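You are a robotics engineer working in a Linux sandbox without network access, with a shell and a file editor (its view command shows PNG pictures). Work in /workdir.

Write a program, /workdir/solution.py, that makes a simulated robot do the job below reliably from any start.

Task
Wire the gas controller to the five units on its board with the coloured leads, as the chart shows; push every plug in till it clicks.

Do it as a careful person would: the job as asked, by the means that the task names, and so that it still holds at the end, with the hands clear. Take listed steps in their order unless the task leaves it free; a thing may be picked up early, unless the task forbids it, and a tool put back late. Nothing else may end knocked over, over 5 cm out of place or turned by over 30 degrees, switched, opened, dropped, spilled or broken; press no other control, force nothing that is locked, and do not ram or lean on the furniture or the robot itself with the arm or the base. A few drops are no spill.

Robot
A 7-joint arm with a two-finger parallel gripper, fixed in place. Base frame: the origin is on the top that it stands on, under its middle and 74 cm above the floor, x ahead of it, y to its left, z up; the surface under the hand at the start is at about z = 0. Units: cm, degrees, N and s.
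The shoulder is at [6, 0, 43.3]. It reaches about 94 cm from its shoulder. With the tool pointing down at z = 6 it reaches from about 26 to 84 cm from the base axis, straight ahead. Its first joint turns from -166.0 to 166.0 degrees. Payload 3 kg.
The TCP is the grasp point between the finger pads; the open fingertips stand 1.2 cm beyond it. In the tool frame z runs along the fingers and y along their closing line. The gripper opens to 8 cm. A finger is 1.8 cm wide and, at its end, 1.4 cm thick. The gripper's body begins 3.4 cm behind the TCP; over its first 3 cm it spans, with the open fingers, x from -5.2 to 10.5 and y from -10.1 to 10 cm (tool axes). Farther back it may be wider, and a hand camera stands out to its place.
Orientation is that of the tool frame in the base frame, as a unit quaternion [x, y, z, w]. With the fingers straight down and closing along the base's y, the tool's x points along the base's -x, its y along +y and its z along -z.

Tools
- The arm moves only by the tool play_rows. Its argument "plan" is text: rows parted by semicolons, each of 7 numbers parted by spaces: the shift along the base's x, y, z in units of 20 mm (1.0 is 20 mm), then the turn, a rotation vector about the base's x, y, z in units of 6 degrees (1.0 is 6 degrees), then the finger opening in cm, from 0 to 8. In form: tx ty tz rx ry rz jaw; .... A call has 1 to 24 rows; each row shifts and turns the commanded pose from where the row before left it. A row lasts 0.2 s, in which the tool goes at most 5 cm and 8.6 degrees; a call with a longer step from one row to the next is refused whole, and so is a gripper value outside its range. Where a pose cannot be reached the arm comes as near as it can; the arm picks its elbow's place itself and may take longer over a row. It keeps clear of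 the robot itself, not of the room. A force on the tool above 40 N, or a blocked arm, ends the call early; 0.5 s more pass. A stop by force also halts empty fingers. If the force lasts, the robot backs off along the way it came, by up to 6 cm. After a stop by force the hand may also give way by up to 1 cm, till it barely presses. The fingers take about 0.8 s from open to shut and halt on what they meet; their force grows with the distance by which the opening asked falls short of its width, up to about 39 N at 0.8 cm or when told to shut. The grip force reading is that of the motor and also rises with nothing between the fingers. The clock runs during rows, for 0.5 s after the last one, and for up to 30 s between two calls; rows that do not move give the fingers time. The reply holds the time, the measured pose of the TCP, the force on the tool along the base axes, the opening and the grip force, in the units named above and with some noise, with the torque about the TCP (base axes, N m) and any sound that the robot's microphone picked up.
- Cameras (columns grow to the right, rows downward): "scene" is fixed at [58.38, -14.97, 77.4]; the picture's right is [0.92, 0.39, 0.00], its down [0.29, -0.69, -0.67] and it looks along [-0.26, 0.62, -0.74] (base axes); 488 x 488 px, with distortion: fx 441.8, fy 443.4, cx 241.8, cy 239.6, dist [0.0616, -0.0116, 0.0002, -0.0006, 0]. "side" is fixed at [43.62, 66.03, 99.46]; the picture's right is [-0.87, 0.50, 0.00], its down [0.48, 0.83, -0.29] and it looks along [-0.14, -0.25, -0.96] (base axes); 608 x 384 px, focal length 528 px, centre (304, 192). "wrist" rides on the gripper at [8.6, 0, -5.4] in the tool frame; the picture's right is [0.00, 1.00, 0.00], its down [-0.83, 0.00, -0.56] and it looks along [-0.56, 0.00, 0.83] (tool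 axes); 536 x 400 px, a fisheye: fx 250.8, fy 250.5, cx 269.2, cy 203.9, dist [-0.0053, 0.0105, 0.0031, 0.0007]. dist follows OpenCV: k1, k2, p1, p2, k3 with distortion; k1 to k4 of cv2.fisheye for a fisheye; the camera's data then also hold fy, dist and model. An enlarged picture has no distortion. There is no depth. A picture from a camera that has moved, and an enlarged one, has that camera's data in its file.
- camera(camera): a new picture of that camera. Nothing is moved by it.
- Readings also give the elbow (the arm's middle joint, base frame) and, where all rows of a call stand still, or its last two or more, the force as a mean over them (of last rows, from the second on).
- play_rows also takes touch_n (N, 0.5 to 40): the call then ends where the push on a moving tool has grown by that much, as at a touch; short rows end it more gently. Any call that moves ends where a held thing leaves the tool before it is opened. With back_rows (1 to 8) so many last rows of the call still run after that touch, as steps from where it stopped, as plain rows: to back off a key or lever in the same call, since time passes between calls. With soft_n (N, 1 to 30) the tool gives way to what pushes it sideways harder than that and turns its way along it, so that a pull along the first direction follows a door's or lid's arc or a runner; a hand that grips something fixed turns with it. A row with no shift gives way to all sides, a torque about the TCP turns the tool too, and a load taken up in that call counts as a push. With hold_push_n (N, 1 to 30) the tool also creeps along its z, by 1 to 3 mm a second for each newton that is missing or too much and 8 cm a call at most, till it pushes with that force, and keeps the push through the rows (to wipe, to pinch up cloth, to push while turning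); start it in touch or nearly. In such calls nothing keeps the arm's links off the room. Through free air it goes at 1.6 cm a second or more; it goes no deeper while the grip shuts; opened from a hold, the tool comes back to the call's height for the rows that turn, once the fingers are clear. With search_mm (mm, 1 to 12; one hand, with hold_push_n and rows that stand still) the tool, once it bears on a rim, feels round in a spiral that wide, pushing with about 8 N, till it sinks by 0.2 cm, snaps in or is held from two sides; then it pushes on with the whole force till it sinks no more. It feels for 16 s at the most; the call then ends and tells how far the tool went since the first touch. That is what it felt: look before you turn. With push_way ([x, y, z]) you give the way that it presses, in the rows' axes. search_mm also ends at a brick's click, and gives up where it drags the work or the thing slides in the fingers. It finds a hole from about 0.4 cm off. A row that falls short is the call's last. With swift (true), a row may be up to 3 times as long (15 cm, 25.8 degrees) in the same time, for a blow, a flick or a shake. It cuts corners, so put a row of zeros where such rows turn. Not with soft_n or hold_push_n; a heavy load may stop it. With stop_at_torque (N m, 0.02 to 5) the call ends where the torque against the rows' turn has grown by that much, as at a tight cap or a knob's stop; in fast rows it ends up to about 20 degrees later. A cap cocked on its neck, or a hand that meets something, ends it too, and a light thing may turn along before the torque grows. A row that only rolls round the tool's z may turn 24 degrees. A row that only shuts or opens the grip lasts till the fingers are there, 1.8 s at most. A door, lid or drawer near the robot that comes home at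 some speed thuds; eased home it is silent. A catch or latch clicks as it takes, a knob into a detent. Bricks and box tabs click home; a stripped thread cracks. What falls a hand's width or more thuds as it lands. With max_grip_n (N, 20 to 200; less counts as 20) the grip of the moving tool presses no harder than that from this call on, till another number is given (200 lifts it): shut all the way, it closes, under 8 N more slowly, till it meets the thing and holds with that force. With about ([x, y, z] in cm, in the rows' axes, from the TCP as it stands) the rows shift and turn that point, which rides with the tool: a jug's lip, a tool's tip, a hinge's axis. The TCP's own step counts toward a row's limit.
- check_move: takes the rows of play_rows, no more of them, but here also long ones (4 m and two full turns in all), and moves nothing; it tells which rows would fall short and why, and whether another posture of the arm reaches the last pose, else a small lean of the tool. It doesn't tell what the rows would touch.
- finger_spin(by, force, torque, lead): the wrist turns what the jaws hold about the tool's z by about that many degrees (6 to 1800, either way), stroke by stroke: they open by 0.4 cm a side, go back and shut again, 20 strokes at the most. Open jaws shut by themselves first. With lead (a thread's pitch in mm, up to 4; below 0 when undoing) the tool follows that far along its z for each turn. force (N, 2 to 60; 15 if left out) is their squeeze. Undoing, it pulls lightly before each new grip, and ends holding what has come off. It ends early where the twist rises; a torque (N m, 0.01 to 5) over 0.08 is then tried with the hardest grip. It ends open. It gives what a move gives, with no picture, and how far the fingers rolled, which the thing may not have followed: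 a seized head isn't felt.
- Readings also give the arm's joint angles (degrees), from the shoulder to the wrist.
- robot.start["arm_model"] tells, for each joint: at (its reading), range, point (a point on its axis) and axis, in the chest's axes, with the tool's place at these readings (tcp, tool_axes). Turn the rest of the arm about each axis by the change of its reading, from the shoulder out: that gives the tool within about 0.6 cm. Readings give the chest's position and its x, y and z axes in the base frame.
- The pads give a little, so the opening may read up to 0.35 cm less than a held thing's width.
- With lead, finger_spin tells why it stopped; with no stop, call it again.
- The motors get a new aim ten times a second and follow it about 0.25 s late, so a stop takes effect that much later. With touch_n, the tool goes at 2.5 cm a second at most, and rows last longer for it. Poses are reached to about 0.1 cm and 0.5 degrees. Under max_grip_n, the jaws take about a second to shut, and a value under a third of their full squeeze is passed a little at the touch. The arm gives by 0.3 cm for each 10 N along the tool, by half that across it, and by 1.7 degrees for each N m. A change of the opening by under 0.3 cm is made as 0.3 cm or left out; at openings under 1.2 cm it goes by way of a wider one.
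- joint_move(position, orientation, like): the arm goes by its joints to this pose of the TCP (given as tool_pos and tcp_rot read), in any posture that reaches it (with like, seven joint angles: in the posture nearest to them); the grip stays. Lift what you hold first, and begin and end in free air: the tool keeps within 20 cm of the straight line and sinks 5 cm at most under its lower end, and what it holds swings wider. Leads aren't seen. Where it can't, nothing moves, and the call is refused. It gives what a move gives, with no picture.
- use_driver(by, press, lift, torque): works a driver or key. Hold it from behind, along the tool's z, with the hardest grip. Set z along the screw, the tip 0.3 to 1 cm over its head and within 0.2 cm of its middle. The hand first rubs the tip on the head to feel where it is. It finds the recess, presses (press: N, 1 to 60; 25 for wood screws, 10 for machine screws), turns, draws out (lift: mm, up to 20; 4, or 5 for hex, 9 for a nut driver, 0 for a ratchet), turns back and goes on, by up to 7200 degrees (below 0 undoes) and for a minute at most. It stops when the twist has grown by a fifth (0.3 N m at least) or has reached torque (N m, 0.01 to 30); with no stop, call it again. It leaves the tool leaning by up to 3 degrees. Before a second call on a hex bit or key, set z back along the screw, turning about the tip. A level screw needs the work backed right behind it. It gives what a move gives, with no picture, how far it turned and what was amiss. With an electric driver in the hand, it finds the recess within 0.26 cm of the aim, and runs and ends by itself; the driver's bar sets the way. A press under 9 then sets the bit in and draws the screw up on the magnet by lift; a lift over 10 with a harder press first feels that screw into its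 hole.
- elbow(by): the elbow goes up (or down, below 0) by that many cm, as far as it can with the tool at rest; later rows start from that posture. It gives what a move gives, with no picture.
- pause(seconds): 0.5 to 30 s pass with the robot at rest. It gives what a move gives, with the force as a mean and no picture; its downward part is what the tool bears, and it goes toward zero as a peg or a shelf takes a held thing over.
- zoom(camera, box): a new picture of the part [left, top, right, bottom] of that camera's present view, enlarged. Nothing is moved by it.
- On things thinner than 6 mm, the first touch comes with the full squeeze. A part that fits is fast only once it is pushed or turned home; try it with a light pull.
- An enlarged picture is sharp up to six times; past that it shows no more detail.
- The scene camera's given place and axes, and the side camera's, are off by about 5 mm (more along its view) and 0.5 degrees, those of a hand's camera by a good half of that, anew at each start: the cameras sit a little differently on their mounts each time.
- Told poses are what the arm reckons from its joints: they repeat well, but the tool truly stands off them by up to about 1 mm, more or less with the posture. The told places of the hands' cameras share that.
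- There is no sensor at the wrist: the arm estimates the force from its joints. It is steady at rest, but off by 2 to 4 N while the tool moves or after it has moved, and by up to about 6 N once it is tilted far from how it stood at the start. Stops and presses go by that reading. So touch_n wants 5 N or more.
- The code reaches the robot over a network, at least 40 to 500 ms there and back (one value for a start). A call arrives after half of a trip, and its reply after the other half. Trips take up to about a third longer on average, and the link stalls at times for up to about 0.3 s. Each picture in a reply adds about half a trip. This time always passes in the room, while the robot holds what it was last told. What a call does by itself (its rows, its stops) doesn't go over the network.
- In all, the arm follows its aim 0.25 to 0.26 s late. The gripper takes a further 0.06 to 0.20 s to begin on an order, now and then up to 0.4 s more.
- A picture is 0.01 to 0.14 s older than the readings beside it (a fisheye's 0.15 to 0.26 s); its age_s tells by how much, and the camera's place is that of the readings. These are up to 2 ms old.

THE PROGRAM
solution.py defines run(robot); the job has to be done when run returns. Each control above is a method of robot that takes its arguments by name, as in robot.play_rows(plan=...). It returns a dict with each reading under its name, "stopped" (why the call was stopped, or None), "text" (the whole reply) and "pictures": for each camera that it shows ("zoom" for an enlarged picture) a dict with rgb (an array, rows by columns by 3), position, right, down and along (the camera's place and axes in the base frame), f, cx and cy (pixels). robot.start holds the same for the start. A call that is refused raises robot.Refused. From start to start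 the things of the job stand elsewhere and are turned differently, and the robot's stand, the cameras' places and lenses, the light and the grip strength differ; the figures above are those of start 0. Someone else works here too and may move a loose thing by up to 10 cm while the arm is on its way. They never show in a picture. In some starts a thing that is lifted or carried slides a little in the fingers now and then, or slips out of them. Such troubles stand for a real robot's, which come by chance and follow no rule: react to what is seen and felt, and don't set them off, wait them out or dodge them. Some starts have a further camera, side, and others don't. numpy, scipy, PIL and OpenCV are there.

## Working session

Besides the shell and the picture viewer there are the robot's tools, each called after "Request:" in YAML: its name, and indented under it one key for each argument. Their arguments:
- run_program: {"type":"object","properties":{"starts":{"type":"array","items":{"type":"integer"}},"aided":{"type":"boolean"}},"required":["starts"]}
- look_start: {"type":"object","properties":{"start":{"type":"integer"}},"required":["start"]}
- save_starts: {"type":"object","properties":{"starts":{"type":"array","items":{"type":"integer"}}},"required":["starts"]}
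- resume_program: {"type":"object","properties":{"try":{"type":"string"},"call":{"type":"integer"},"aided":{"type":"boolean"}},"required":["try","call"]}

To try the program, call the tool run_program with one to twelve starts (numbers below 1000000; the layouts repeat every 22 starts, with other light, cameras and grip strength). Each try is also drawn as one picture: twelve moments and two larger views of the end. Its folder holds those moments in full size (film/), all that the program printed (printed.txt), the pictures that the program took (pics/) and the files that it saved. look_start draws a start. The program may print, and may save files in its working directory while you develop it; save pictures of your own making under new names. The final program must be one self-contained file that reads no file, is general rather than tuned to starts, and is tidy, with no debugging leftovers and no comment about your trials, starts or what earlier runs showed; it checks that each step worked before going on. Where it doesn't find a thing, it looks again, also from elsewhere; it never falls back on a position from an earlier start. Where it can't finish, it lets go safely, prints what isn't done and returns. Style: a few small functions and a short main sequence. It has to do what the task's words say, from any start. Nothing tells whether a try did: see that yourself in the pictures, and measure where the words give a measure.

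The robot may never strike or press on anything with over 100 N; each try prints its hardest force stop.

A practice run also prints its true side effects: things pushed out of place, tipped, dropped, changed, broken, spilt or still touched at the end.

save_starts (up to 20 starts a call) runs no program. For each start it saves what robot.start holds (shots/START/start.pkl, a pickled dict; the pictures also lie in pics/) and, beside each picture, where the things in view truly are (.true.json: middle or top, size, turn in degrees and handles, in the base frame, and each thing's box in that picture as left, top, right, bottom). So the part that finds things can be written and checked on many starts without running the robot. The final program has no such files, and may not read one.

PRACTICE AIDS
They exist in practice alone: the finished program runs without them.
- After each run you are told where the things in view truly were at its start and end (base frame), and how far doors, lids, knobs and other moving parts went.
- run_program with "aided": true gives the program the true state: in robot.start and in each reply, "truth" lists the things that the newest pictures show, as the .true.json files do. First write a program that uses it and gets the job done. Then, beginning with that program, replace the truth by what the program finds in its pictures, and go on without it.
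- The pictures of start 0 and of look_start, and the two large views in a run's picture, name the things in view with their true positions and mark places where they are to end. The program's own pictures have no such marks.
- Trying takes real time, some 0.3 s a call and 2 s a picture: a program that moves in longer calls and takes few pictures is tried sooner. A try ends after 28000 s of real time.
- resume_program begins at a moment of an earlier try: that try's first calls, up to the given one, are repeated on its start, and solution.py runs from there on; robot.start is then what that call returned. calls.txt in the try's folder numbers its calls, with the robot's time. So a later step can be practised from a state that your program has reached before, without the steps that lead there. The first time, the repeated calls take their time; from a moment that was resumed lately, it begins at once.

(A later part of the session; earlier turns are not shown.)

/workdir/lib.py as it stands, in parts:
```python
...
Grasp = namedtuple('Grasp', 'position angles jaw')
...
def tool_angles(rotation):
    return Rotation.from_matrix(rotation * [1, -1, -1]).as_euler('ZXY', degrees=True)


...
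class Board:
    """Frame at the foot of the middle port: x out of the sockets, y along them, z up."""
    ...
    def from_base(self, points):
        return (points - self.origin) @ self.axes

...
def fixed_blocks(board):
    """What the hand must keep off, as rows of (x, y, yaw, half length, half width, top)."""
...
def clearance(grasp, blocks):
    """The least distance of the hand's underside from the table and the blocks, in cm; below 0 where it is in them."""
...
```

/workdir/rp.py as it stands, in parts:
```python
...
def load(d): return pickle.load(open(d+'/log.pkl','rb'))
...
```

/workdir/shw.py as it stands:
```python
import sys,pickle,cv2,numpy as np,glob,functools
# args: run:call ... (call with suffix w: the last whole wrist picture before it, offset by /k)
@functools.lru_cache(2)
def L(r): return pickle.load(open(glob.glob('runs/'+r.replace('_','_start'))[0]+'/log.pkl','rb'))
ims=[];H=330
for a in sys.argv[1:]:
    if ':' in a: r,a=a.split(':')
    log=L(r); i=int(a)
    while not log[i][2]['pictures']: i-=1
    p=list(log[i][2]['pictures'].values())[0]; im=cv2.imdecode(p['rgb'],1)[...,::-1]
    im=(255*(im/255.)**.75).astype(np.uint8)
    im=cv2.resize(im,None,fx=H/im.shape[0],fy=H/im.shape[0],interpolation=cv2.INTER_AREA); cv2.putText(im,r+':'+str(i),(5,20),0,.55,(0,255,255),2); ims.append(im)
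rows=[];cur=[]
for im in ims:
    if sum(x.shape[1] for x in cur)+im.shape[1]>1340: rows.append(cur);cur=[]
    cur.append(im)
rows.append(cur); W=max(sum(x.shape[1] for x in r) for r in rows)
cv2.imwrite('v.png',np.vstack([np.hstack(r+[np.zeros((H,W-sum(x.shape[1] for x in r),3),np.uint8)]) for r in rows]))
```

```bash
cd /workdir && cut -c1-175 runs/034_start4/notes.txt
```

```text
18 board [ 49.99 -20.06   0.  ] -90.08 [-0.02  0.04  0.02 -0.09 -0.09 -0.49]
25 short 9
31 short 9
37 loose g(24,16) y(17,21) g(24,-31) b(8,10) w(5,30) w(3,-16) r(6,24) y(9,-26) r(4,-23) b(-1,-36) 
37 == blue to 15 0
41 close blue m1.00  err [ 0.03 -0.03  0.01] yaw -0.2 pitch -0.3/89 z0.8
48 grasp [249.86  -7.     7.7 ] gap 1.75 [ 0.4 -0.9  2.3] cover 0.00 
53 hold blue m1.00 [-0.03 -0.02 -0.01] err [ 0.08  0.   -0.06] yaw -0.5 pitch -20.6/70 z10.9
62  push [ 0.81 -0.04 -0.04] 0 [ -30.   54.    8.   98.    2.   32. -117.]
66 hold blue m1.00 [ 0.03 -0.    0.03] err [ 0.08 -0.   -0.06] yaw -1.1 pitch -20.8/70 z10.8
75  push [ 0.73 -0.08 -0.02] 0 [ -30.   54.    9.   99.    1.   31. -115.]
79 hold blue m1.00 [-0.01  0.01 -0.03] err [ 0.09  0.09 -0.09] yaw -0.8 pitch -20.8/70 z10.9
88  push [ 0.43 -0.05 -0.05] 0 [ -31.   54.    9.   99.    0.   31. -116.]
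93 socket blue m0.95 [ 0.42 -0.01 -0.  ]
100  press [-1.   -0.09  0.09] [  4.9 -30.   -7. ] 1.0 1
111 loose g(24,16) g(24,-31) y(17,21) w(5,30) r(6,24) w(5,-17) y(9,-26) r(6,-23) b(2,-21) 
111 == blue to 3 0
115 close blue m0.99  err [ 0.07 -0.03  0.05] yaw -1.6 pitch -1.6/90 z0.8
115 nograsp
123 shift 14 14 [25.48  0.    0.  ] gap 0.3
125 lay [ -1.03 -18.88   0.65] -> [ 14.  -26.    0.8] 82
135    ! row 18: the force on the tool passed its limit at 50 N (the readings are from a [0.8, -0.6, -0.5] [ 34.2 -34.4  14.2]
140 loose g(24,16) w(5,-16) w(5,30) y(17,21) r(6,24) g(25,-31) b(11,-7) r(6,-23) y(9,-26) 
140 == blue to 3 1
144 close blue m0.98  err [ 0.07 -0.01 -0.04] yaw -0.2 pitch -0.5/90 z0.8
151 grasp [10.84  0.    7.46] gap 1.73 [ 1.2 -0.9  1.6] cover 0.00 
156 hold blue m1.00 [-0.02 -0.02  0.03] err [ 0.06 -0.02 -0.06] yaw -0.4 pitch -20.2/71 z11.0
165  push [ 0.34 -0.06 -0.02] 0 [ -35.   43.    8.  124.    4.   17. -123.]
170 socket blue m0.87 [ 0.35 -0.03 -0.  ]
177  press [-0.92  0.    0.05] [  2.6 -31.   -7.9] 0.95 1
188 loose g(24,16) g(24,-31) w(5,30) y(17,21) w(5,-16) r(6,24) y(9,-26) r(6,-23) 
188 == red to 22 0
192 close red m1.00  err [0.02 0.   0.08] yaw 0.5 pitch -3.0/88 z0.8
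199 grasp [256.55 -12.     5.03] gap 1.73 [-1.1 -1.5  3.5] cover 0.00 
204 hold red m1.00 [ 0.04 -0.01 -0.03] err [ 0.02 -0.   -0.05] yaw -0.2 pitch -18.2/73 z10.8
213  push [ 0.31 -0.05 -0.07] 0 [ -25.   63.    7.   78.   -2.   42. -109.]
218 socket red m0.92 [ 0.31  0.02 -0.  ]
225  press [-0.9  -0.1   0.05] [  3.9 -29.1  -5.3] 0.95 1
236 loose g(24,16) g(24,-31) y(17,21) w(6,31) r(6,-15) y(9,-26) w(4,-15) 
236 == red to 0 0
240 close red m1.00  err [0.04 0.05 0.04] yaw -1.3 pitch -2.3/90 z0.8
240 nograsp
248 shift 2 15 [-88.24 -10.     0.  ] gap 0.3
250 lay [  6.1  -14.79   1.06] -> [ 15.   -18.25   0.8 ] 17
264 loose g(24,16) g(24,-31) w(5,26) y(17,20) r(15,-18) w(4,-19) y(9,-26) 
264 == red to 0 1
268 close red m0.99  err [ 0.04 -0.05  0.06] yaw -0.6 pitch -3.0/88 z0.8
275 grasp [-63.56   0.    -9.03] gap 1.7 [-1.  -1.2  2. ] cover 0.00 
280 hold red m0.97 [-0.03 -0.   -0.1 ] err [-0.07 -0.03 -0.11] yaw 0.0 pitch 0.1/91 z11.1
289  push [ 0.53 -0.04 -0.03] 0 [ -4.  44. -20. 124.  57.  30.  18.]
295 socket red m0.87 [ 0.45 -0.07 -0.  ]
302  press [-1.01 -0.02 -0.  ] [ -0.7 -29.4  -6.8] 0.93 1
313 loose g(24,16) g(24,-31) y(17,20) w(4,27) w(4,-20) y(9,-26) 
313 == white to -25 0
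317 close white m1.00  err [ 0.05 -0.07  0.03] yaw -2.1 pitch -1.9/90 z0.8
320    ! row 3: the force on the tool passed its limit at 219 N (the readings are from a [-1.8, -2.0, 3.1] [ 30.2 -22.5   6.1]
320 grasp [67.95 12.    6.11] gap 0 [-1.8 -2.   3.1] cover 0.00 BAD
330    ! row 10: TOUCH [-1.0, -1.4, 0.1] [ 34.6 -25.3   1.8]
332 shift 3 15 [255.95   0.   -32.  ] gap 0.3
334 lay [  3.97 -20.34   0.95] -> [ 14.5 -18.5   0.8] 27
348 loose g(24,16) y(17,20) g(24,-31) w(15,-19) w(4,26) y(9,-27) 
348 == white to -25 1
352 close white m0.98  err [ 0.09 -0.05 -0.03] yaw -0.8 pitch -0.7/90 z0.8
359 grasp [-64.76   0.   -11.34] gap 1.73 [-1.2 -1.5  1. ] cover 0.00 
364 hold white m0.85 [-0.19  0.   -0.11] err [-0.24  0.06 -0.09] yaw 0.1 pitch 6.4/91 z11.0
373  push [ 0.85 -0.07  0.18] 0 [-42.  35.   5. 149.  98.   1. -45.]
377 hold white m0.83 [ 0.04 -0.01 -0.03] err [-0.17  0.04 -0.11] yaw -0.1 pitch 7.2/90 z11.1
386  push [ 0.77 -0.03  0.24] 0 [-39.  35.   3. 147. 106.   1. -53.]
390 hold white m0.81 [-0.   -0.02  0.03] err [-0.24  0.04 -0.12] yaw 0.1 pitch 6.4/89 z11.1
399  push [ 0.8  -0.04  0.21] 0 [-42.  35.   5. 147. 106.  -0. -54.]
400 lay [ 14.92 -18.97   0.78] -> [ 14.75 -19.5    0.8 ] -12
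414 loose g(24,16) y(17,20) g(24,-31) w(14,-24) y(9,-27) w(2,15) 
414 == yellow to 30 0
418 close yellow m0.98  err [ 0.02  0.06 -0.1 ] yaw 1.6 pitch -2.9/90 z0.8
428 grasp [263.7    7.     5.08] gap 1.73 [-3.1 -1.5  1.2] cover 0.00 
433 hold yellow m1.00 [ 0.02 -0.02  0.17] err [ 0.14  0.02 -0.12] yaw -0.7 pitch -17.4/73 z11.1
442  push [ 0.18 -0.06 -0.06] 0 [ -22.   82.    9.   43.   -5.   57. -107.]
447 socket yellow m0.92 [ 0.24 -0.03 -0.  ]
457  press [-0.87 -0.07  0.05] [ 10.1 -30.7  -6. ] 0.97 1
468 loose g(24,-31) g(24,16) y(13,-9) w(14,-26) w(2,14) 
468 == yellow to 6 0
472 close yellow m1.00  err [ 0.04 -0.01 -0.  ] yaw -1.0 pitch -1.3/90 z0.8
479 grasp [269.07   0.   -10.71] gap 1.7 [-1.4 -1.3 -0.6] cover 0.00 
484 hold yellow m0.98 [-0.07  0.   -0.08] err [-0.08  0.05 -0.07] yaw -0.3 pitch 0.3/92 z11.0
493  push [ 0.4   0.01 -0.1 ] 0 [ -5.  48. -18. 114.  48.  32.  28.]
499 socket yellow m0.87 [ 0.3   0.02 -0.  ]
506  press [-0.87 -0.05  0.02] [  0.3 -29.1  -5.8] 1.05 1
517 loose g(24,16) w(24,-9) g(24,-31) w(34,-5) 
517 == white to -25 2
521 close white m0.82  err [0.03 0.01 0.04] yaw -34.3 pitch -6.1/90 z0.9
528 grasp [-77.17   0.    -5.88] gap 1.5 [-2.1 -0.9  0.3] cover 0.00 
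530 lay [23.6  -9.36  0.98] -> [ 14.  -30.    0.8] -51
542 turn over [array([ 85.23,   0.  , -44.  ]), array([85.23,  0.  , 22.  ])] err [ 0.06 -0.03  0.09] yaw -161.8 pitch -0.8/90 z0.9
548   ends 2.65 [-1.5 -0.5  1. ] [-0.02  0.04  0.01]
550   rolled 2.65
555 untwist [ -2.  37. -40. 144. 141.   6. -79.]
557    -> [ -46.   11.   -2.  122.    1.   47. -138.]
563 loose g(24,16) g(24,-31) w(14,-28) w(34,37) 
563 == green to -16 0
567 close green m1.00  err [ 0.1  -0.08  0.05] yaw -1.7 pitch -1.9/90 z0.8
574 grasp [269.39   0.   -10.07] gap 1.7 [-1.3 -1.5  1. ] cover 0.00 
579 hold green m1.00 [-0.05  0.02 -0.13] err [-0.12  0.   -0.06] yaw 0.0 pitch 0.7/92 z10.9
588  push [ 0.53 -0.02 -0.07] 0 [ -8.  37. -21. 144.  75.  22. -11.]
594 socket green m0.94 [ 0.34 -0.01 -0.  ]
601  press [-0.9  -0.04  0.04] [ -5.5 -31.4  -4.4] 1.05 1
612 loose g(24,16) w(14,-28) w(34,-4) 
612 == green to -6 0
616 close green m0.99  err [ 0.09  0.07 -0.12] yaw 0.9 pitch -1.9/90 z0.8
623 grasp [-84.98   0.     6.14] gap 1.73 [-1.8 -0.6  0.9] cover 0.00 
628 hold green m1.00 [ 0.01 -0.03  0.08] err [ 0.11  0.06 -0.08] yaw -0.3 pitch -18.9/72 z11.0
637  push [ 0.32 -0.03  0.05] 0 [ -40.   38.    7.  140.    3.    6. -127.]
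642 socket green m0.85 [ 0.28 -0.04 -0.  ]
649  press [-0.83  0.01 -0.07] [ -1.7 -29.3  -7.4] 1.02 1
660 loose w(14,-28) w(34,-4) 
660 == white to -25 3
664 close white m1.00  err [ 0.05 -0.08 -0.  ] yaw 178.5 pitch 0.8/93 z0.9
671 grasp [265.6    0.   -12.79] gap 1.7 [-0.6 -1.5  1.5] cover 0.00 
676 hold white m0.70 [-0.19  0.   -0.15] err [-0.25  0.04 -0.11] yaw -179.7 pitch 8.8/92 z11.1
685  push [ 0.88 -0.01  0.16] 0 [-17.  36. -15. 150. 105.  12. -46.]
689 hold white m0.77 [ 0.   -0.01  0.01] err [-0.25 -0.01 -0.08] yaw -179.9 pitch 9.9/93 z11.1
698  push [ 0.87 -0.02  0.24] 0 [-16.  36. -15. 149. 110.  11. -49.]
702 hold white m0.75 [ 0.02 -0.02  0.01] err [-0.16  0.05 -0.1 ] yaw 179.9 pitch 9.9/92 z11.1
711  push [ 1.28 -0.63 -0.56] 0 [-19.  38. -14. 148. 107.   9. -47.]
712 lay [ 13.63 -28.48   0.89] -> [ 14.  -30.    0.8] -33
```

```bash
cd /workdir && cut -c1-165 runs/034_start1/notes.txt | grep -v " loose .*) $"
```

```text
19 board [20.  45.1  0. ] 0.13 [ 0.02 -0.15 -0.09 -0.24 -0.02 -0.29]
26 == blue to 15 0
30 close blue m1.00  err [0.13 0.05 0.1 ] yaw 1.9 pitch -2.2/90 z0.8
35    ! row 11: TOUCH [0.3, -2.3, -0.3] [25.9 67.5  1.9]
38 grasp [-88.25 -12.     5.77] gap 1.71 [ 0.1 -2.1  2.1] cover 0.00 
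43 hold blue m1.00 [ 0.05 -0.07  0.05] err [ 0.13 -0.14 -0.08] yaw 0.7 pitch -18.7/72 z10.8
52  push [0.35 0.01 0.03] 0 [  77.   52.   -2.  102.   15.   29. -118.]
57 socket blue m0.95 [ 0.32  0.02 -0.01]
64  press [-0.88 -0.07  0.04] [29.6  1.5 -5.8] 1.02 1
75 == blue to 3 0
79 close blue m0.97  err [ 0.01 -0.17 -0.08] yaw -0.9 pitch -1.2/90 z0.8
84    ! row 11: TOUCH [-0.4, -0.5, 1.6] [27.5 26.1  1.9]
87 grasp [51.   0.  13.8] gap 1.71 [ 0.5 -0.5 -0.6] cover 0.00 
92 hold blue m1.00 [-0.   -0.05  0.01] err [ 0.15 -0.06 -0.1 ] yaw 0.2 pitch -26.4/64 z10.6
101  push [ 0.36 -0.02 -0.03] 0 [  64.   42.    6.  123.   25.   22. -135.]
106 socket blue m0.85 [ 0.38  0.01 -0.01]
113  press [-0.93 -0.02  0.03] [30.8  1.8 -8.7] 0.93 1
124 == red to 22 0
128 close red m1.00  err [0.15 0.15 0.02] yaw 0.9 pitch -2.1/90 z0.8
135 grasp [-89.23   0.     5.88] gap 1.71 [ 0.9  0.3 -1.7] cover 0.00 
140 hold red m1.00 [ 0.07 -0.05 -0.05] err [ 0.12 -0.1  -0.07] yaw -0.3 pitch -18.7/72 z10.8
149  push [0.27 0.02 0.01] 0 [  76.   61.   -0.   82.   10.   39. -112.]
154 socket red m0.87 [ 0.29  0.05 -0.01]
161  press [-0.81 -0.08 -0.01] [30.3  2.5 -6.7] 0.99 1
172 == red to 0 0
176 close red m1.00  err [-0.03 -0.1  -0.06] yaw -0.4 pitch -1.0/90 z0.8
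183 grasp [-115.48    0.    -10.97] gap 1.71 [-1.  -1.  -0.7] cover 0.00 
188 hold red m0.96 [-0.1   0.02 -0.12] err [-0.04 -0.08 -0.13] yaw -0.5 pitch 0.0/91 z11.0
197  push [ 0.59 -0.06 -0.13] 0 [ 96.  44. -23. 126.  63.  30.  19.]
201 hold red m0.96 [-0.01 -0.01 -0.02] err [-0.09 -0.08 -0.21] yaw -0.0 pitch -1.3/90 z11.1
210  push [ 1.13 -0.68  0.95] 0 [ 94.  42. -22. 127.  64.  30.  16.]
214 hold red m0.96 [-0.02  0.04 -0.02] err [-0.03 -0.04 -0.24] yaw -0.4 pitch -1.4/90 z11.2
223  push [ 0.56 -0.12 -0.27] 0 [ 94.  44. -21. 126.  62.  30.  20.]
224 lay [ 10.84 -12.35   0.75] -> [ 12.  -19.    0.8] 40
238 == red to 0 1
242 close red m1.00  err [-0.11 -0.03 -0.04] yaw -1.4 pitch -2.4/90 z0.8
249 grasp [-86.52   0.    -9.64] gap 1.71 [ 0.5 -2.3 -1. ] cover 0.00 
254 hold red m0.96 [-0.06  0.03 -0.14] err [-0.09 -0.03 -0.2 ] yaw -0.0 pitch 1.1/93 z11.1
263  push [ 0.56 -0.03 -0.21] 0 [ 96.  44. -22. 126.  62.  29.  20.]
267 hold red m0.96 [-0.05 -0.01 -0.02] err [-0.06 -0.01 -0.16] yaw 0.4 pitch 0.4/92 z11.0
276  push [ 1.18 -0.52  0.53] 0 [ 94.  42. -21. 127.  64.  28.  17.]
280 hold red m0.96 [-0.02  0.03 -0.01] err [-0.08 -0.08 -0.18] yaw 0.0 pitch -0.1/92 z11.0
289  push [ 0.59 -0.03 -0.26] 0 [ 94.  44. -20. 126.  61.  29.  20.]
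290 lay [ 11.7  -18.89   0.77] -> [ 12.  -19.    0.8] 11
304 == red to 0 2
308 close red m0.99  err [-0.02 -0.09 -0.01] yaw -0.8 pitch -2.1/90 z0.8
315 grasp [-92.93   0.    -9.9 ] gap 1.71 [ 0.9 -1.6 -1.1] cover 0.00 
320 hold red m0.96 [-0.13  0.03 -0.17] err [-0.11 -0.03 -0.13] yaw 0.3 pitch 0.8/92 z11.0
329  push [ 0.54 -0.01 -0.13] 0 [ 95.  44. -21. 126.  61.  29.  21.]
335 socket red m0.85 [ 0.4  -0.01 -0.  ]
342  press [-0.96  0.01  0.08] [30.3  0.2 -4.9] 0.99 1
353 == white to -25 0
357 close white m0.98  err [-0.12 -0.09 -0.04] yaw -1.0 pitch -1.9/90 z0.8
364 grasp [-90.15   0.   -20.07] gap 1.74 [ 1.5 -1.  -2.1] cover 0.00 
369 hold white m0.85 [-0.17  0.02 -0.21] err [-0.17 -0.05 -0.15] yaw 0.2 pitch -4.3/82 z10.9
378  push [ 0.74 -0.04  0.04] 0 [ 89.  36. -26. 154.  91.  29. -27.]
382 hold white m0.84 [ 0.03  0.03 -0.02] err [-0.21 -0.04 -0.15] yaw 0.3 pitch -3.9/81 z10.9
391  push [ 0.72 -0.04  0.17] 0 [ 88.  35. -24. 155.  93.  27. -28.]
395 hold white m0.83 [-0.03  0.01  0.03] err [-0.13  0.01 -0.11] yaw 0.5 pitch -4.8/79 z10.9
404  push [ 0.71 -0.12  0.05] 0 [ 85.  35. -23. 154.  90.  28. -27.]
405 lay [ 15.74 -27.88   0.77] -> [ 17.5  -27.75   0.8 ] 6
419 == white to -25 1
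423 close white m1.00  err [-0.08  0.03  0.04] yaw -1.4 pitch -4.8/88 z0.8
430 grasp [-69.52   0.   -17.21] gap 1.74 [ 0.4 -2.1 -3.1] cover 0.00 
435 hold white m0.87 [-0.14  0.01 -0.25] err [-0.24 -0.05 -0.21] yaw 0.4 pitch -3.8/83 z10.9
444  push [ 0.7  -0.06 -0.09] 0 [ 89.  36. -26. 154.  91.  30. -26.]
448 hold white m0.84 [ 0.    0.01 -0.03] err [-0.25  0.01 -0.19] yaw 0.5 pitch -2.1/83 z10.9
457  push [ 0.72 -0.08  0.08] 0 [ 89.  35. -24. 155.  96.  26. -29.]
461 hold white m0.85 [-0.01  0.03  0.01] err [-0.22 -0.07 -0.16] yaw 0.2 pitch -2.5/82 z10.9
470  push [ 0.75 -0.13  0.01] 0 [ 87.  35. -23. 155.  94.  26. -29.]
471 lay [ 17.42 -28.55   0.86] -> [ 18.75 -30.     0.8 ] -15
485 == yellow to 30 0
489 close yellow m1.00  err [0.04 0.08 0.22] yaw 0.9 pitch -2.4/90 z0.8
549 nograsp
557 shift 2 15 [-87.25   0.     8.  ] gap 0.31
559 lay [24.59 27.45  1.2 ] -> [19.5  17.75  0.8 ] -6
573 == yellow to 30 1
577 close yellow m1.00  err [ 0.19  0.06 -0.02] yaw 1.2 pitch -1.4/90 z0.8
584 grasp [-56.94   0.     6.56] gap 1.71 [ 0.7  0.2 -1.6] cover 0.00 
589 hold yellow m1.00 [ 0.06 -0.01 -0.05] err [ 0.17 -0.11 -0.08] yaw -0.1 pitch -19.1/72 z10.9
598  push [ 0.41 -0.01 -0.07] 0 [  73.   80.    7.   47.   -0.   56. -106.]
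603 socket yellow m0.94 [ 0.45  0.03 -0.  ]
610  press [-0.93 -0.08  0.1 ] [29.1  2.8 -4.6] 0.96 1
621 == yellow to 6 0
625 close yellow m0.99  err [-0.11 -0.05  0.01] yaw -0.4 pitch -1.4/90 z0.8
632 grasp [-93.52   0.   -10.61] gap 1.71 [ 0.2 -1.9 -1.5] cover 0.00 
637 hold yellow m1.00 [-0.06  0.04 -0.13] err [-0.05 -0.04 -0.14] yaw -0.5 pitch 0.6/91 z11.0
646  push [ 0.5  -0.09 -0.06] 0 [ 91.  47. -17. 117.  51.  29.  32.]
652 socket yellow m0.87 [ 0.37  0.03 -0.  ]
659  press [-0.93 -0.02  0.07] [29.7 -0.7 -8.6] 0.99 1
670 == white to -25 2
674 close white m1.00  err [-0.06  0.02  0.01] yaw -0.7 pitch -3.5/88 z0.8
681 grasp [-76.86   0.   -18.49] gap 1.74 [ 0.2 -1.4 -0.6] cover 0.00 
686 hold white m0.96 [-0.19  0.05 -0.25] err [-0.24 -0.04 -0.23] yaw -0.6 pitch -4.5/82 z10.9
695  push [ 0.73 -0.03 -0.05] 0 [ 86.  35. -24. 154.  90.  28. -27.]
699 hold white m0.87 [ 0.    0.02 -0.02] err [-0.22 -0.03 -0.16] yaw 0.2 pitch -3.2/82 z10.9
708  push [ 0.73 -0.07  0.16] 0 [ 86.  34. -22. 155.  94.  24. -29.]
712 hold white m0.89 [ 0.02 -0.01 -0.01] err [-0.24 -0.09 -0.19] yaw 0.3 pitch -4.2/80 z10.9
721  push [ 0.7  -0.12  0.05] 0 [ 82.  34. -20. 155.  91.  24. -27.]
722 lay [ 18.46 -30.66   0.83] -> [ 24.  -30.    0.8] -1
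736 == green to -17 0
740 close green m1.00  err [-0.1  -0.02 -0.03] yaw -0.9 pitch -1.6/90 z0.8
747 grasp [-71.04   0.   -10.41] gap 1.71 [ 0.7 -0.5 -0.2] cover 0.00 
752 hold green m1.00 [-0.09  0.04 -0.14] err [-0.12  0.   -0.16] yaw -0.5 pitch 0.1/91 z11.0
761  push [ 0.4  -0.03 -0.09] 0 [ 83.  35. -12. 147.  83.  17. -11.]
767 socket green m0.89 [ 0.22  0.02 -0.01]
774  press [-0.79 -0.04  0.01] [30.4 -3.1 -5.9] 1.02 1
785 == green to -6 0
789 close green m1.00  err [ 0.19  0.09 -0.05] yaw 0.7 pitch -2.0/90 z0.8
796 grasp [-85.4    0.     5.98] gap 1.71 [ 1.7 -1.5  0. ] cover 0.00 
801 hold green m1.00 [-0.15 -0.03  0.04] err [ 0.17 -0.08 -0.16] yaw -0.0 pitch -18.4/73 z11.0
810  push [ 0.22 -0.04  0.01] 0 [  56.   37.    8.  144.    0.    2. -117.]
815 socket green m0.85 [ 0.27  0.   -0.  ]
822  press [-0.83 -0.04 -0.06] [30.4 -1.7 -8.6] 0.9 1
```

```bash
cd /workdir && python - <<'E'
import pickle,numpy as np
np.set_printoptions(precision=1,suppress=True,linewidth=200)
log=pickle.load(open('runs/034_start4/log.pkl','rb'))
for i in list(range(126,137))+list(range(314,323)):
    n,k,r=log[i]
    print(i,n,len(k.get('plan','').split(';')),{a:b for a,b in k.items() if a!='plan'},r.get('tool_pos'),'J',r.get('joint angles'),'E',r.get('elbow'),'F',r.get('ft_force'),(r.get('stopped') or '')[:70])
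print(log[320][1]['plan']); print(log[320][2]['text']); print(log[135][1]['plan'][:300]); print(log[135][2]['text'])
E
ls runs/034_start4 runs/034_start4/film; ls shots/4/pics
```

```text
126 play_rows 9 {'touch_n': 12} [46.38, -31.65, 11.88] J [-47.6, 30.2, 7.8, 131.9, -12.2, 18.8, -144.6] E [22.31, -16.22, 66.5] F [-0.2, -1.4, 0.6] 
127 play_rows 20 {'touch_n': 12} [41.88, -30.62, 11.93] J [-17.7, 28.1, -17.6, 138.9, 30.0, 16.1, -31.4] E [26.0, -9.0, 67.49] F [-0.3, -1.2, -1.0] 
128 play_rows 20 {'touch_n': 12} [37.76, -29.67, 11.9] J [5.7, 32.5, -38.2, 141.9, 60.3, 22.0, 76.7] E [28.81, -2.78, 66.51] F [3.9, -1.7, 0.3] 
129 play_rows 11 {'touch_n': 12} [37.71, -29.72, 3.38] J [-4.7, 46.1, -25.7, 132.5, 77.2, 18.7, 63.6] E [33.5, -5.81, 59.78] F [0.2, -2.3, 1.4] 
130 play_rows 8 {'touch_n': 8} [37.67, -29.74, 1.58] J [-6.4, 49.0, -23.7, 130.3, 80.1, 17.9, 61.2] E [34.21, -6.52, 58.3] F [0.5, -2.1, 0.1] 
131 play_rows 4 {} [37.68, -29.73, 1.57] J [-6.4, 49.0, -23.7, 130.3, 80.0, 17.9, 61.2] E [34.21, -6.52, 58.3] F [0.3, -2.1, 0.3] 
132 play_rows 7 {} [37.7, -29.76, 4.05] J [-4.2, 45.0, -26.3, 133.3, 76.0, 18.8, 64.5] E [33.2, -5.7, 60.38] F [0.0, 0.3, 0.0] 
133 play_rows 10 {'touch_n': 12} [37.73, -29.76, 11.88] J [5.6, 32.6, -38.4, 141.7, 60.6, 22.6, 76.5] E [28.89, -2.9, 66.51] F [0.4, -1.5, 0.2] 
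134 play_rows 3 {} [37.7, -29.69, 11.81] J [5.5, 32.6, -38.2, 141.8, 60.7, 22.6, 76.2] E [28.9, -2.9, 66.38] F [0.2, -1.4, 0.1] 
135 play_rows 18 {} [34.15, -34.35, 14.21] J [-23.4, 22.0, -21.4, 145.3, 31.9, 15.3, -36.3] E [22.21, -10.3, 69.7] F [0.8, -0.6, -0.5] stopped in row 18: the force on the tool passed its limit at 50 N (the
136 camera 1 {'camera': 'wrist'} None J None E None F None 
314 play_rows 14 {} [25.43, -28.71, 11.94] J [-56.9, 17.1, 0.9, 156.2, 2.0, 17.4, -148.3] E [15.51, -14.3, 71.11] F [-0.9, -0.8, -0.3] 
315 zoom 1 {'camera': 'wrist', 'box': [139, 143, 265, 269]} None J None E None F None 
316 play_rows 5 {} [34.42, -28.7, 11.92] J [-47.3, 21.1, 1.6, 149.1, 0.2, 15.8, -136.5] E [19.09, -13.81, 69.79] F [-1.1, -1.1, 0.4] 
317 zoom 1 {'camera': 'wrist', 'box': [249, 151, 373, 275]} None J None E None F None 
318 check_move 11 {} None J None E None F None 
319 play_rows 12 {} [30.1, -22.49, 11.94] J [-83.5, 19.7, 31.3, 158.4, -12.7, 17.2, -199.1] E [12.22, -16.7, 70.71] F [-0.5, -0.8, 0.9] 
320 play_rows 4 {} [30.21, -22.52, 6.09] J [-74.3, 32.2, 18.8, 153.1, -25.4, 10.1, -190.7] E [14.9, -21.91, 65.91] F [-1.8, -2.0, 3.1] stopped in row 3: the force on the tool passed its limit at 219 N (the
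321 play_rows 4 {} [30.21, -22.51, 6.1] J [-74.0, 32.2, 18.7, 153.2, -25.5, 10.0, -190.6] E [15.0, -21.81, 65.89] F [-2.3, -1.6, 4.6] 
322 play_rows 7 {} [30.19, -22.44, 8.51] J [-78.8, 27.5, 24.0, 155.4, -23.3, 13.2, -191.9] E [13.4, -20.2, 67.9] F [0.2, -0.5, -1.2] 
0.0000 0.0000 -1.8743 0.0000 -0.0000 0.0000 2.7000; 0.0000 0.0000 -1.8743 0.0000 0.0000 0.0000 2.7000; 0.0000 0.0000 0.0000 0.0000 0.0000 0.0000 2.7000; 0.0000 0.0000 0.0000 0.0000 0.0000 0.0000 2.7000
time: 596.6
tool_pos: [30.21, -22.52, 6.09]
tcp_rot: [0.976, -0.179, -0.042, -0.116]
ft_force: [-1.8, -2.0, 3.1]
torque: [0.16, -0.22, -0.12]
finger_gap: 2.7
finger_force: 0.0
joint angles: [-74.3, 32.2, 18.8, 153.1, -25.4, 10.1, -190.7]
elbow: [14.9, -21.91, 65.91]
joints allow a turn about the tool's z of: [360.0, -50.0]
chest position: [-0.01, 0.02, 43.31]
chest axes: [[1.0, 0.0, 0.0], [0.0, 1.0, 0.0], [0.0, 0.0, 1.0]]
stops so far: 2, the hardest at 219 N
stopped in row 3: the force on the tool passed its limit at 219 N (the readings are from after the stop); the commanded pose is now the measured one
-0.1440 -0.1501 0.0735 0.0000 0.0000 1.2401 8.0000; -0.1440 -0.1501 0.0735 0.0000 0.0000 1.2401 8.0000; -0.1440 -0.1501 0.0735 0.0000 0.0000 1.2401 8.0000; -0.1440 -0.1501 0.0735 0.0000 0.0000 1.2401 8.0000; -0.1440 -0.1501 0.0735 0.0000 0.0000 1.2401 8.0000; -0.1440 -0.1501 0.0735 0.0000 0.0000 1.2
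time: 255.2
tool_pos: [34.15, -34.35, 14.21]
tcp_rot: [0.325, 0.946, -0.002, 0.009]
ft_force: [0.8, -0.6, -0.5]
torque: [0.34, 0.04, -0.14]
finger_gap: 7.97
finger_force: 0.1
joint angles: [-23.4, 22.0, -21.4, 145.3, 31.9, 15.3, -36.3]
elbow: [22.21, -10.3, 69.7]
joints allow a turn about the tool's z of: [180.0, -240.0]
chest position: [-0.02, 0.02, 43.31]
chest axes: [[1.0, -0.0001, 0.0], [0.0001, 1.0, 0.0], [0.0, 0.0, 1.0]]
stops so far: 1, the hardest at 50 N
stopped in row 18: the force on the tool passed its limit at 50 N (the readings are from after the stop); the commanded pose is now the measured one
runs/034_start4:
calls.txt
film
film.png
log.pkl
notes.txt
pics
printed.txt
solution.py

runs/034_start4/film:
00_0s.png
01_48s.png
02_85s.png
03_144s.png
04_235s.png
05_331s.png
06_512s.png
07_669s.png
08_833s.png
09_1029s.png
10_1212s.png
11_1426s.png
000_scene.json
000_scene.png
000_scene.true.json
000_side.json
000_side.png
000_side.true.json
000_wrist.json
000_wrist.png
000_wrist.true.json
```

View /workdir/runs/034_start4/film.png

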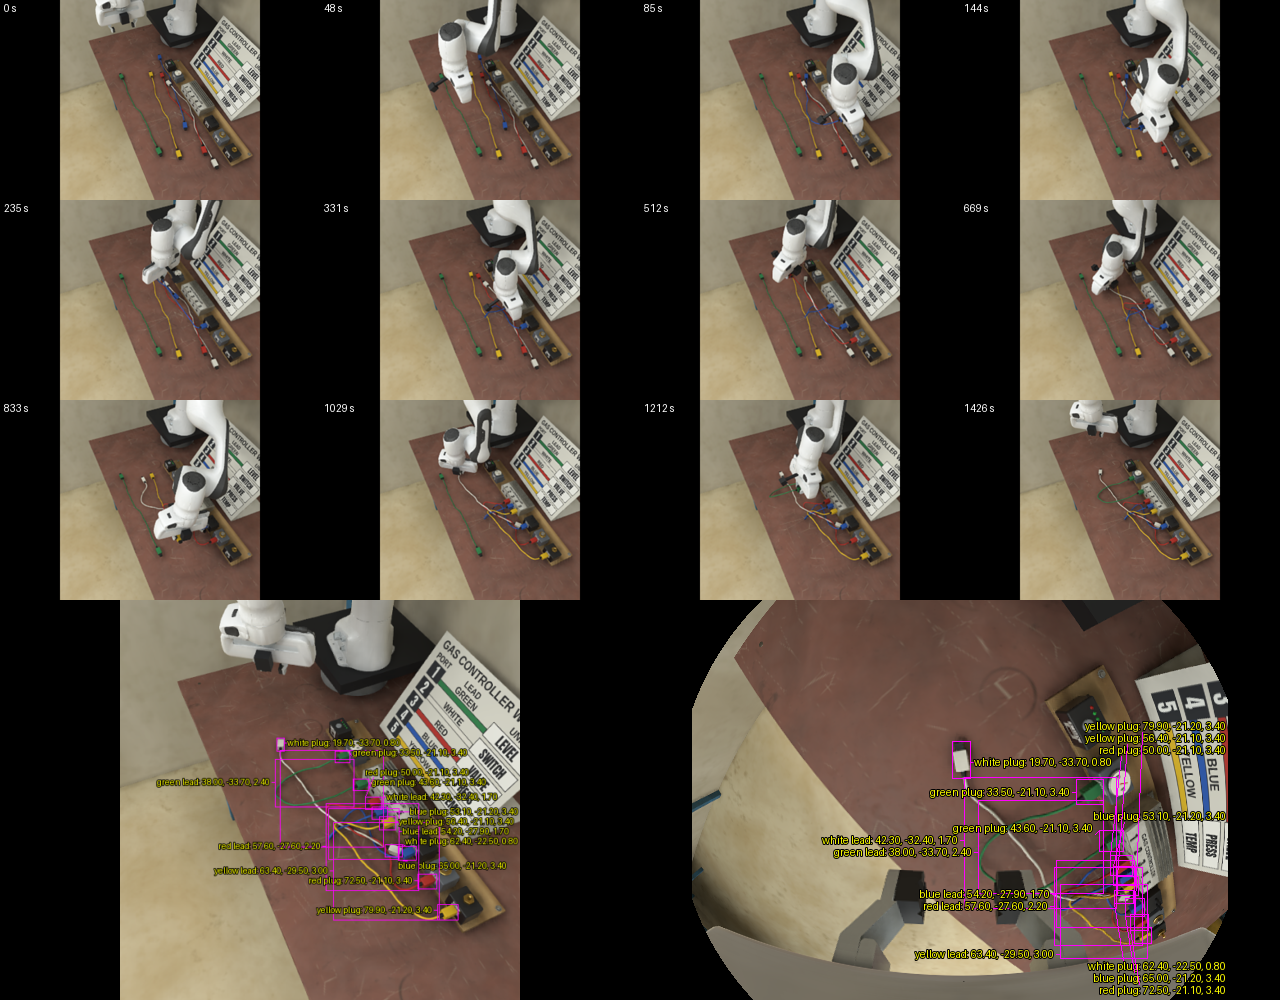

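```bash
cd /workdir && python - <<'E'
from lib import *
import pickle,json
np.set_printoptions(precision=2,suppress=True,linewidth=200)
log=pickle.load(open('runs/034_start4/log.pkl','rb'))
b=Board([49.99,-20.06,0],-90.08); b.units=[-25.5,-16.5,15,22.5,30]
for i in (319,320):
    r=log[i][2]; R=Rotation.from_quat(r['tcp_rot']).as_matrix(); p=np.array(r['tool_pos'])
    print(i,b.from_base(p),tool_angles(R)-[b.yaw,0,0])
    for name,q in [('tip',(x,s*2.5,1.2)) for x in(-.9,.9) for s in (-1,1)]+[('palm',(x,s*10.2,-3.2)) for x in (-2.5,2.5) for s in(-1,1)]+[('cam',(10.6,s*3,-3.2)) for s in(-1,1)]+[('back',(-5.3,s*3,-3.2)) for s in(-1,1)]:
        print('   ',name,q,b.from_base(p+R@q))
    for z in (12,9,7,6,5,4,3,1.8): print(z,round(clearance(Grasp(np.r_[p[:2],z],tool_angles(R),2.7),fixed_blocks(b)),2),end=' | ')
    print()
print([ (t['name'],t['centre']) for t in log[317][2]['truth'] if 'white' in t['name']])
print(json.load(open('shots/4/pics/000_scene.true.json'))[-1] if 0 else [t for t in log[0][2]['truth'] if 'chart' in t['name']])
l1=pickle.load(open('runs/034_start1/log.pkl','rb')); print([t for t in l1[0][2]['truth'] if 'chart' in t['name']])
print(log[0][2]['arm_model'])
E
python shw.py 034_4:315 317 136 138 ; grep -H "blocked (\|passed its limit" runs/02[5-9]*/notes.txt runs/03*/notes.txt | cut -c1-200
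```

```text
319 [  2.46 -19.89  11.94] [68.45 11.77  7.07]
    tip (-0.9, -2.5, 1.2) [ -0.41 -19.87  11.39]
    tip (-0.9, 2.5, 1.2) [  4.15 -21.67  10.37]
    tip (0.9, -2.5, 1.2) [  0.21 -18.2   11.18]
    tip (0.9, 2.5, 1.2) [  4.76 -19.99  10.16]
    palm (-2.5, -10.2, -3.2) [ -6.94 -18.42  17.43]
    palm (-2.5, 10.2, -3.2) [ 11.64 -25.76  13.27]
    palm (2.5, -10.2, -3.2) [ -5.23 -13.76  16.83]
    palm (2.5, 10.2, -3.2) [ 13.35 -21.1   12.67]
    cam (10.6, -3, -3.2) [ 4.09 -8.8  14.38]
    cam (10.6, 3, -3.2) [  9.55 -10.96  13.16]
    back (-5.3, -3, -3.2) [ -1.33 -23.62  16.3 ]
    back (-5.3, 3, -3.2) [  4.13 -25.78  15.08]
12 4.35 | 9 1.9 | 7 0.54 | 6 0.14 | 5 -0.12 | 4 -0.15 | 3 -0.18 | 1.8 -0.34 | 
320 [  2.49 -19.78   6.09] [68.52 12.21  7.26]
    tip (-0.9, -2.5, 1.2) [ -0.38 -19.77   5.57]
    tip (-0.9, 2.5, 1.2) [  4.17 -21.56   4.51]
    tip (0.9, -2.5, 1.2) [  0.23 -18.09   5.34]
    tip (0.9, 2.5, 1.2) [  4.78 -19.88   4.29]
    palm (-2.5, -10.2, -3.2) [ -6.86 -18.33  11.66]
    palm (-2.5, 10.2, -3.2) [ 11.69 -25.63   7.34]
    palm (2.5, -10.2, -3.2) [ -5.17 -13.66  11.04]
    palm (2.5, 10.2, -3.2) [ 13.38 -20.96   6.73]
    cam (10.6, -3, -3.2) [ 4.12 -8.68  8.52]
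    cam (10.6, 3, -3.2) [  9.58 -10.83   7.25]
    back (-5.3, -3, -3.2) [ -1.26 -23.52  10.48]
    back (-5.3, 3, -3.2) [  4.2  -25.66   9.21]
12 4.34 | 9 1.91 | 7 0.43 | 6 0.17 | 5 -0.1 | 4 -0.12 | 3 -0.14 | 1.8 -0.31 | 
[('white lead', [53.1, -25.5, 0.5]), ('white plug', [29.5, -23.5, 0.8]), ('white plug', [76.9, -24.2, 0.8])]
[]
[{'name': 'wiring chart', 'centre': [-3.2, 48.9, 13.3], 'size': [42.0, 19.3, 26.5], 'yaw': 92.0, 'tilt': 0, 'foot_top_z': [0.0, 26.5]}]
{'at': [-71.02, -10.63, -0.59, 151.99, -0.06, 38.68, -71.41], 'range': [[-164.0, 164.0], [-99.0, 99.0], [-164.0, 164.0], [6.0, 174.0], [-164.0, 164.0], [-33.0, 179.0], [-209.0, 119.0]], 'point': [[6.0, 0.0, 0.0], [6.0, 0.0, 0.0], [4.1, 5.51, 31.06], [6.66, -2.18, 32.58], [16.31, -31.04, 7.74], [16.31, -31.04, 7.74], [19.1, -39.37, -2.97]], 'axis': [[0.0, 0.0, 1.0], [0.9457, 0.3252, 0.0], [-0.06, 0.1744, 0.9828], [0.9489, 0.3156, 0.0019], [0.1985, -0.592, -0.7811], [0.9486, 0.3164, 0.0012], [0.0009, 0.0011, -1.0]], 'slides': [False, False, False, False, False, False, False], 'tcp': [19.11, -39.36, -12.97], 'tool_axes': [[-1.0, 0.0025, -0.0009], [0.0025, 1.0, 0.0011], [0.0009, 0.0011, -1.0]]}
runs/025_start1/notes.txt:672    ! row 6: the force on the tool passed its limit at 40 N (the readings are from af [1.8, -1.4, -2.0] [20.9 41.9  5.6]
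runs/025_start1/notes.txt:1307    ! row 2: the arm was blocked (forearm on something outside) [3.4, -1.4, -0.2] [38.8 38.5  3.6]
runs/025_start2/notes.txt:162    ! row 2: the force on the tool passed its limit at 40 N (the readings are from af [-1.2, 2.0, 0.0] [24.8 74.2  2.2]
runs/025_start5/notes.txt:291    ! row 2: the force on the tool passed its limit at 49 N (the readings are from af [-8.3, 1.9, -4.2] [32.  43.5 10.6]
runs/025_start5/notes.txt:293    ! row 5: the force on the tool passed its limit at 49 N (the readings are from af [0.2, -0.9, 1.0] [33.2 42.8 11.8]
runs/025_start6/notes.txt:143    ! row 2: the force on the tool passed its limit at 61 N (the readings are from af [-14.2, 8.3, -6.3] [32.9 46.6 10.6]
runs/025_start6/notes.txt:145    ! row 2: the force on the tool passed its limit at 49 N (the readings are from af [-9.8, 12.7, -6.2] [32.3 45.8 11. ]
runs/025_start6/notes.txt:233    ! row 2: the force on the tool passed its limit at 49 N (the readings are from af [-2.9, 0.6, -2.8] [32.4 42.8 10.3]
runs/025_start6/notes.txt:235    ! row 5: the force on the tool passed its limit at 50 N (the readings are from af [-4.7, 2.0, -5.7] [32.5 44.8 10.5]
runs/025_start7/notes.txt:237    ! row 2: the force on the tool passed its limit at 48 N (the readings are from af [5.1, 12.1, -6.0] [ 48.2 -31.1  10.1]
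runs/025_start7/notes.txt:239    ! row 5: the force on the tool passed its limit at 48 N (the readings are from af [0.7, -2.0, 0.0] [ 48.4 -32.7  11.3]
runs/025_start7/notes.txt:435    ! row 15: the arm was blocked (forearm on something outside) [0.8, -3.8, 0.6] [ 63.5 -32.8   5.4]
runs/025_start7/notes.txt:476    ! row 3: the arm was blocked (forearm on something outside) [0.6, -1.8, 1.6] [ 63.  -33.3   4.6]
runs/025_start7/notes.txt:1220    ! row 16: the arm was blocked (forearm on something outside) [1.5, -1.0, 0.4] [ 43.4 -41.7   3.9]
runs/025_start8/notes.txt:105    ! row 1: the force on the tool passed its limit at 40 N (the readings are from af [-1.0, 0.9, 1.8] [33.2 55.8  2.9]
runs/027_start7/notes.txt:96    ! row 3: the arm was blocked (forearm on something outside) [2.7, -3.7, -0.4] [ 35.2 -38.4   3.5]
runs/029_start7/notes.txt:201    ! row 10: the arm was blocked (upper arm on something outside) [1.9, -0.3, 0.4] [ 37.2 -31.   24.9]
runs/029_start7/notes.txt:282    ! row 10: the arm was blocked (upper arm on something outside) [2.0, -1.2, -0.2] [ 41.6 -31.3  25. ]
runs/029_start7/notes.txt:408    ! row 10: the arm was blocked (upper arm on something outside) [1.0, -4.0, 0.6] [ 39.6 -29.6  25. ]
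runs/034_start4/notes.txt:135    ! row 18: the force on the tool passed its limit at 50 N (the readings are from a [0.8, -0.6, -0.5] [ 34.2 -34.4  14.2]
runs/034_start4/notes.txt:320    ! row 3: the force on the tool passed its limit at 219 N (the readings are from a [-1.8, -2.0, 3.1] [ 30.2 -22.5   6.1]
```

View /workdir/shots/4/pics/000_scene.png

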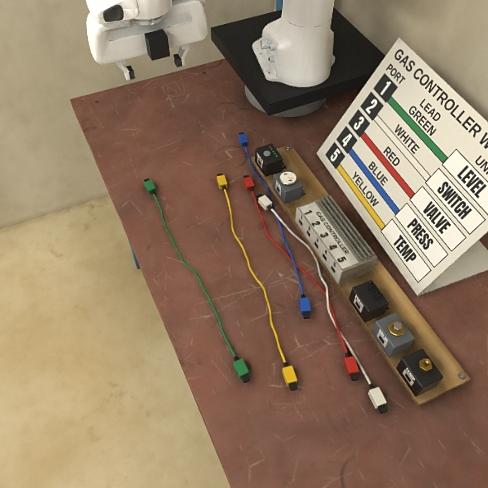

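```bash
cd /workdir && ls -l --time-style=full-iso runs/034_start*/log.pkl runs/034_start*/solution.py | cut -c25-; cat > fk.py <<'E'
from lib import *
import pickle,functools,re
np.set_printoptions(precision=1,suppress=True,linewidth=200)
M=pickle.load(open('shots/4/start.pkl','rb'))['arm_model']
def fk(q):
    P=np.array(M['point']+[M['tcp']],float);A=np.array(M['axis'],float)
    for k in range(7):
        R=Rotation.from_rotvec(A[k]*(q[k]-M['at'][k]),degrees=True)
        P[k+1:]=P[k]+R.apply(P[k+1:]-P[k]); 
        if k<6: A[k+1:]=R.apply(A[k+1:])
    return P+[0,0,43.3],A
if __name__=='__main__':
  for run,calls in (('025_start1',[1307]),('025_start7',[435,476,1220]),('027_start7',[96]),('029_start7',[201,282,408])):
    log=pickle.load(open('runs/%s/log.pkl'%run,'rb'))
    b=Board([20,45,0],0) if run.endswith('1') else Board([50,-20,0],-90)
    for i in calls:
        r=log[i][2]; P,A=fk(r['joint angles']); R=Rotation.from_quat(r['tcp_rot']).as_matrix()
        print(run,i,'tcp',b.from_base(P[7]),'ang',tool_angles(R)-[b.yaw,0,0],'J',np.round(r['joint angles']),'elbow',b.from_base(P[3]),'wrist',b.from_base(P[4]),'j7',b.from_base(P[6]))
E
python fk.py
```

```text
 41284116 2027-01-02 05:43:24.301423914 +0000 runs/034_start1/log.pkl
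    58139 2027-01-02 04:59:49.527547974 +0000 runs/034_start1/solution.py
 39203279 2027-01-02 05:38:18.873412751 +0000 runs/034_start4/log.pkl
    58139 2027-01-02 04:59:49.461972178 +0000 runs/034_start4/solution.py
025_start1 1307 tcp [18.7 -6.5  3.6] ang [  5.5   0.2 -44. ] J [ 108.   69.  -35.  133.   31.  -22. -120.] elbow [-19.4 -13.2  48.2] wrist [  2.  -15.8  15.4] j7 [11.8 -7.2 10.8]
025_start7 435 tcp [12.7 13.6  5.4] ang [ 26.2   0.8 -41.8] J [  11.   69.  -35.  109.   19.  -14. -132.] elbow [-21.5 -11.7  48.2] wrist [-0.7 -0.5 16.8] j7 [ 6.8 10.5 12.9]
025_start7 476 tcp [13.4 12.9  4.6] ang [ 25.6  -0.  -43.9] J [  14.   73.  -40.  109.   13.  -15. -123.] elbow [-22.5 -11.6  46.4] wrist [ 0.6 -1.4 16.3] j7 [ 7.2  9.9 11.8]
025_start7 1220 tcp [21.7 -6.5  3.9] ang [  9.3   0.5 -43.7] J [   1.   69.  -36.  127.   16.  -29. -123.] elbow [-15.6 -12.   48.4] wrist [  5.4 -16.8  15.5] j7 [14.9 -7.7 11.1]
027_start7 96 tcp [ 18.5 -14.8   3.5] ang [  1.1  -0.2 -43.7] J [   5.   70.  -36.  139.   18.  -32. -114.] elbow [-18.1 -11.7  48. ] wrist [  1.7 -23.1  16. ] j7 [ 11.5 -14.9  10.7]
029_start7 201 tcp [ 11.  -12.8  25. ] ang [140.5  -0.3  17.8] J [ 52.  53. -84. 145.  54.  45.  55.] elbow [-35.1 -21.8  61.8] wrist [ -2.2 -11.3  43.1] j7 [  8.6 -10.9  34.5]
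029_start7 282 tcp [11.3 -8.4 24.9] ang [158.9  -0.1  17.5] J [ 50.  51. -81. 142.  56.  40.  39.] elbow [-34.2 -21.5  62.3] wrist [-2.6 -9.  42.6] j7 [ 8.5 -7.4 34.5]
029_start7 408 tcp [  9.6 -10.5  25. ] ang [148.7  -0.3  13. ] J [ 53.  47. -84. 145.  54.  44.  48.] elbow [-34.  -23.1  64.1] wrist [ -2.7 -10.7  43.8] j7 [ 7.7 -9.3 34.7]
```

```bash
cd /workdir && python shw.py 034_4:117 136 511 514 516 659
```

```text
(no output)
```

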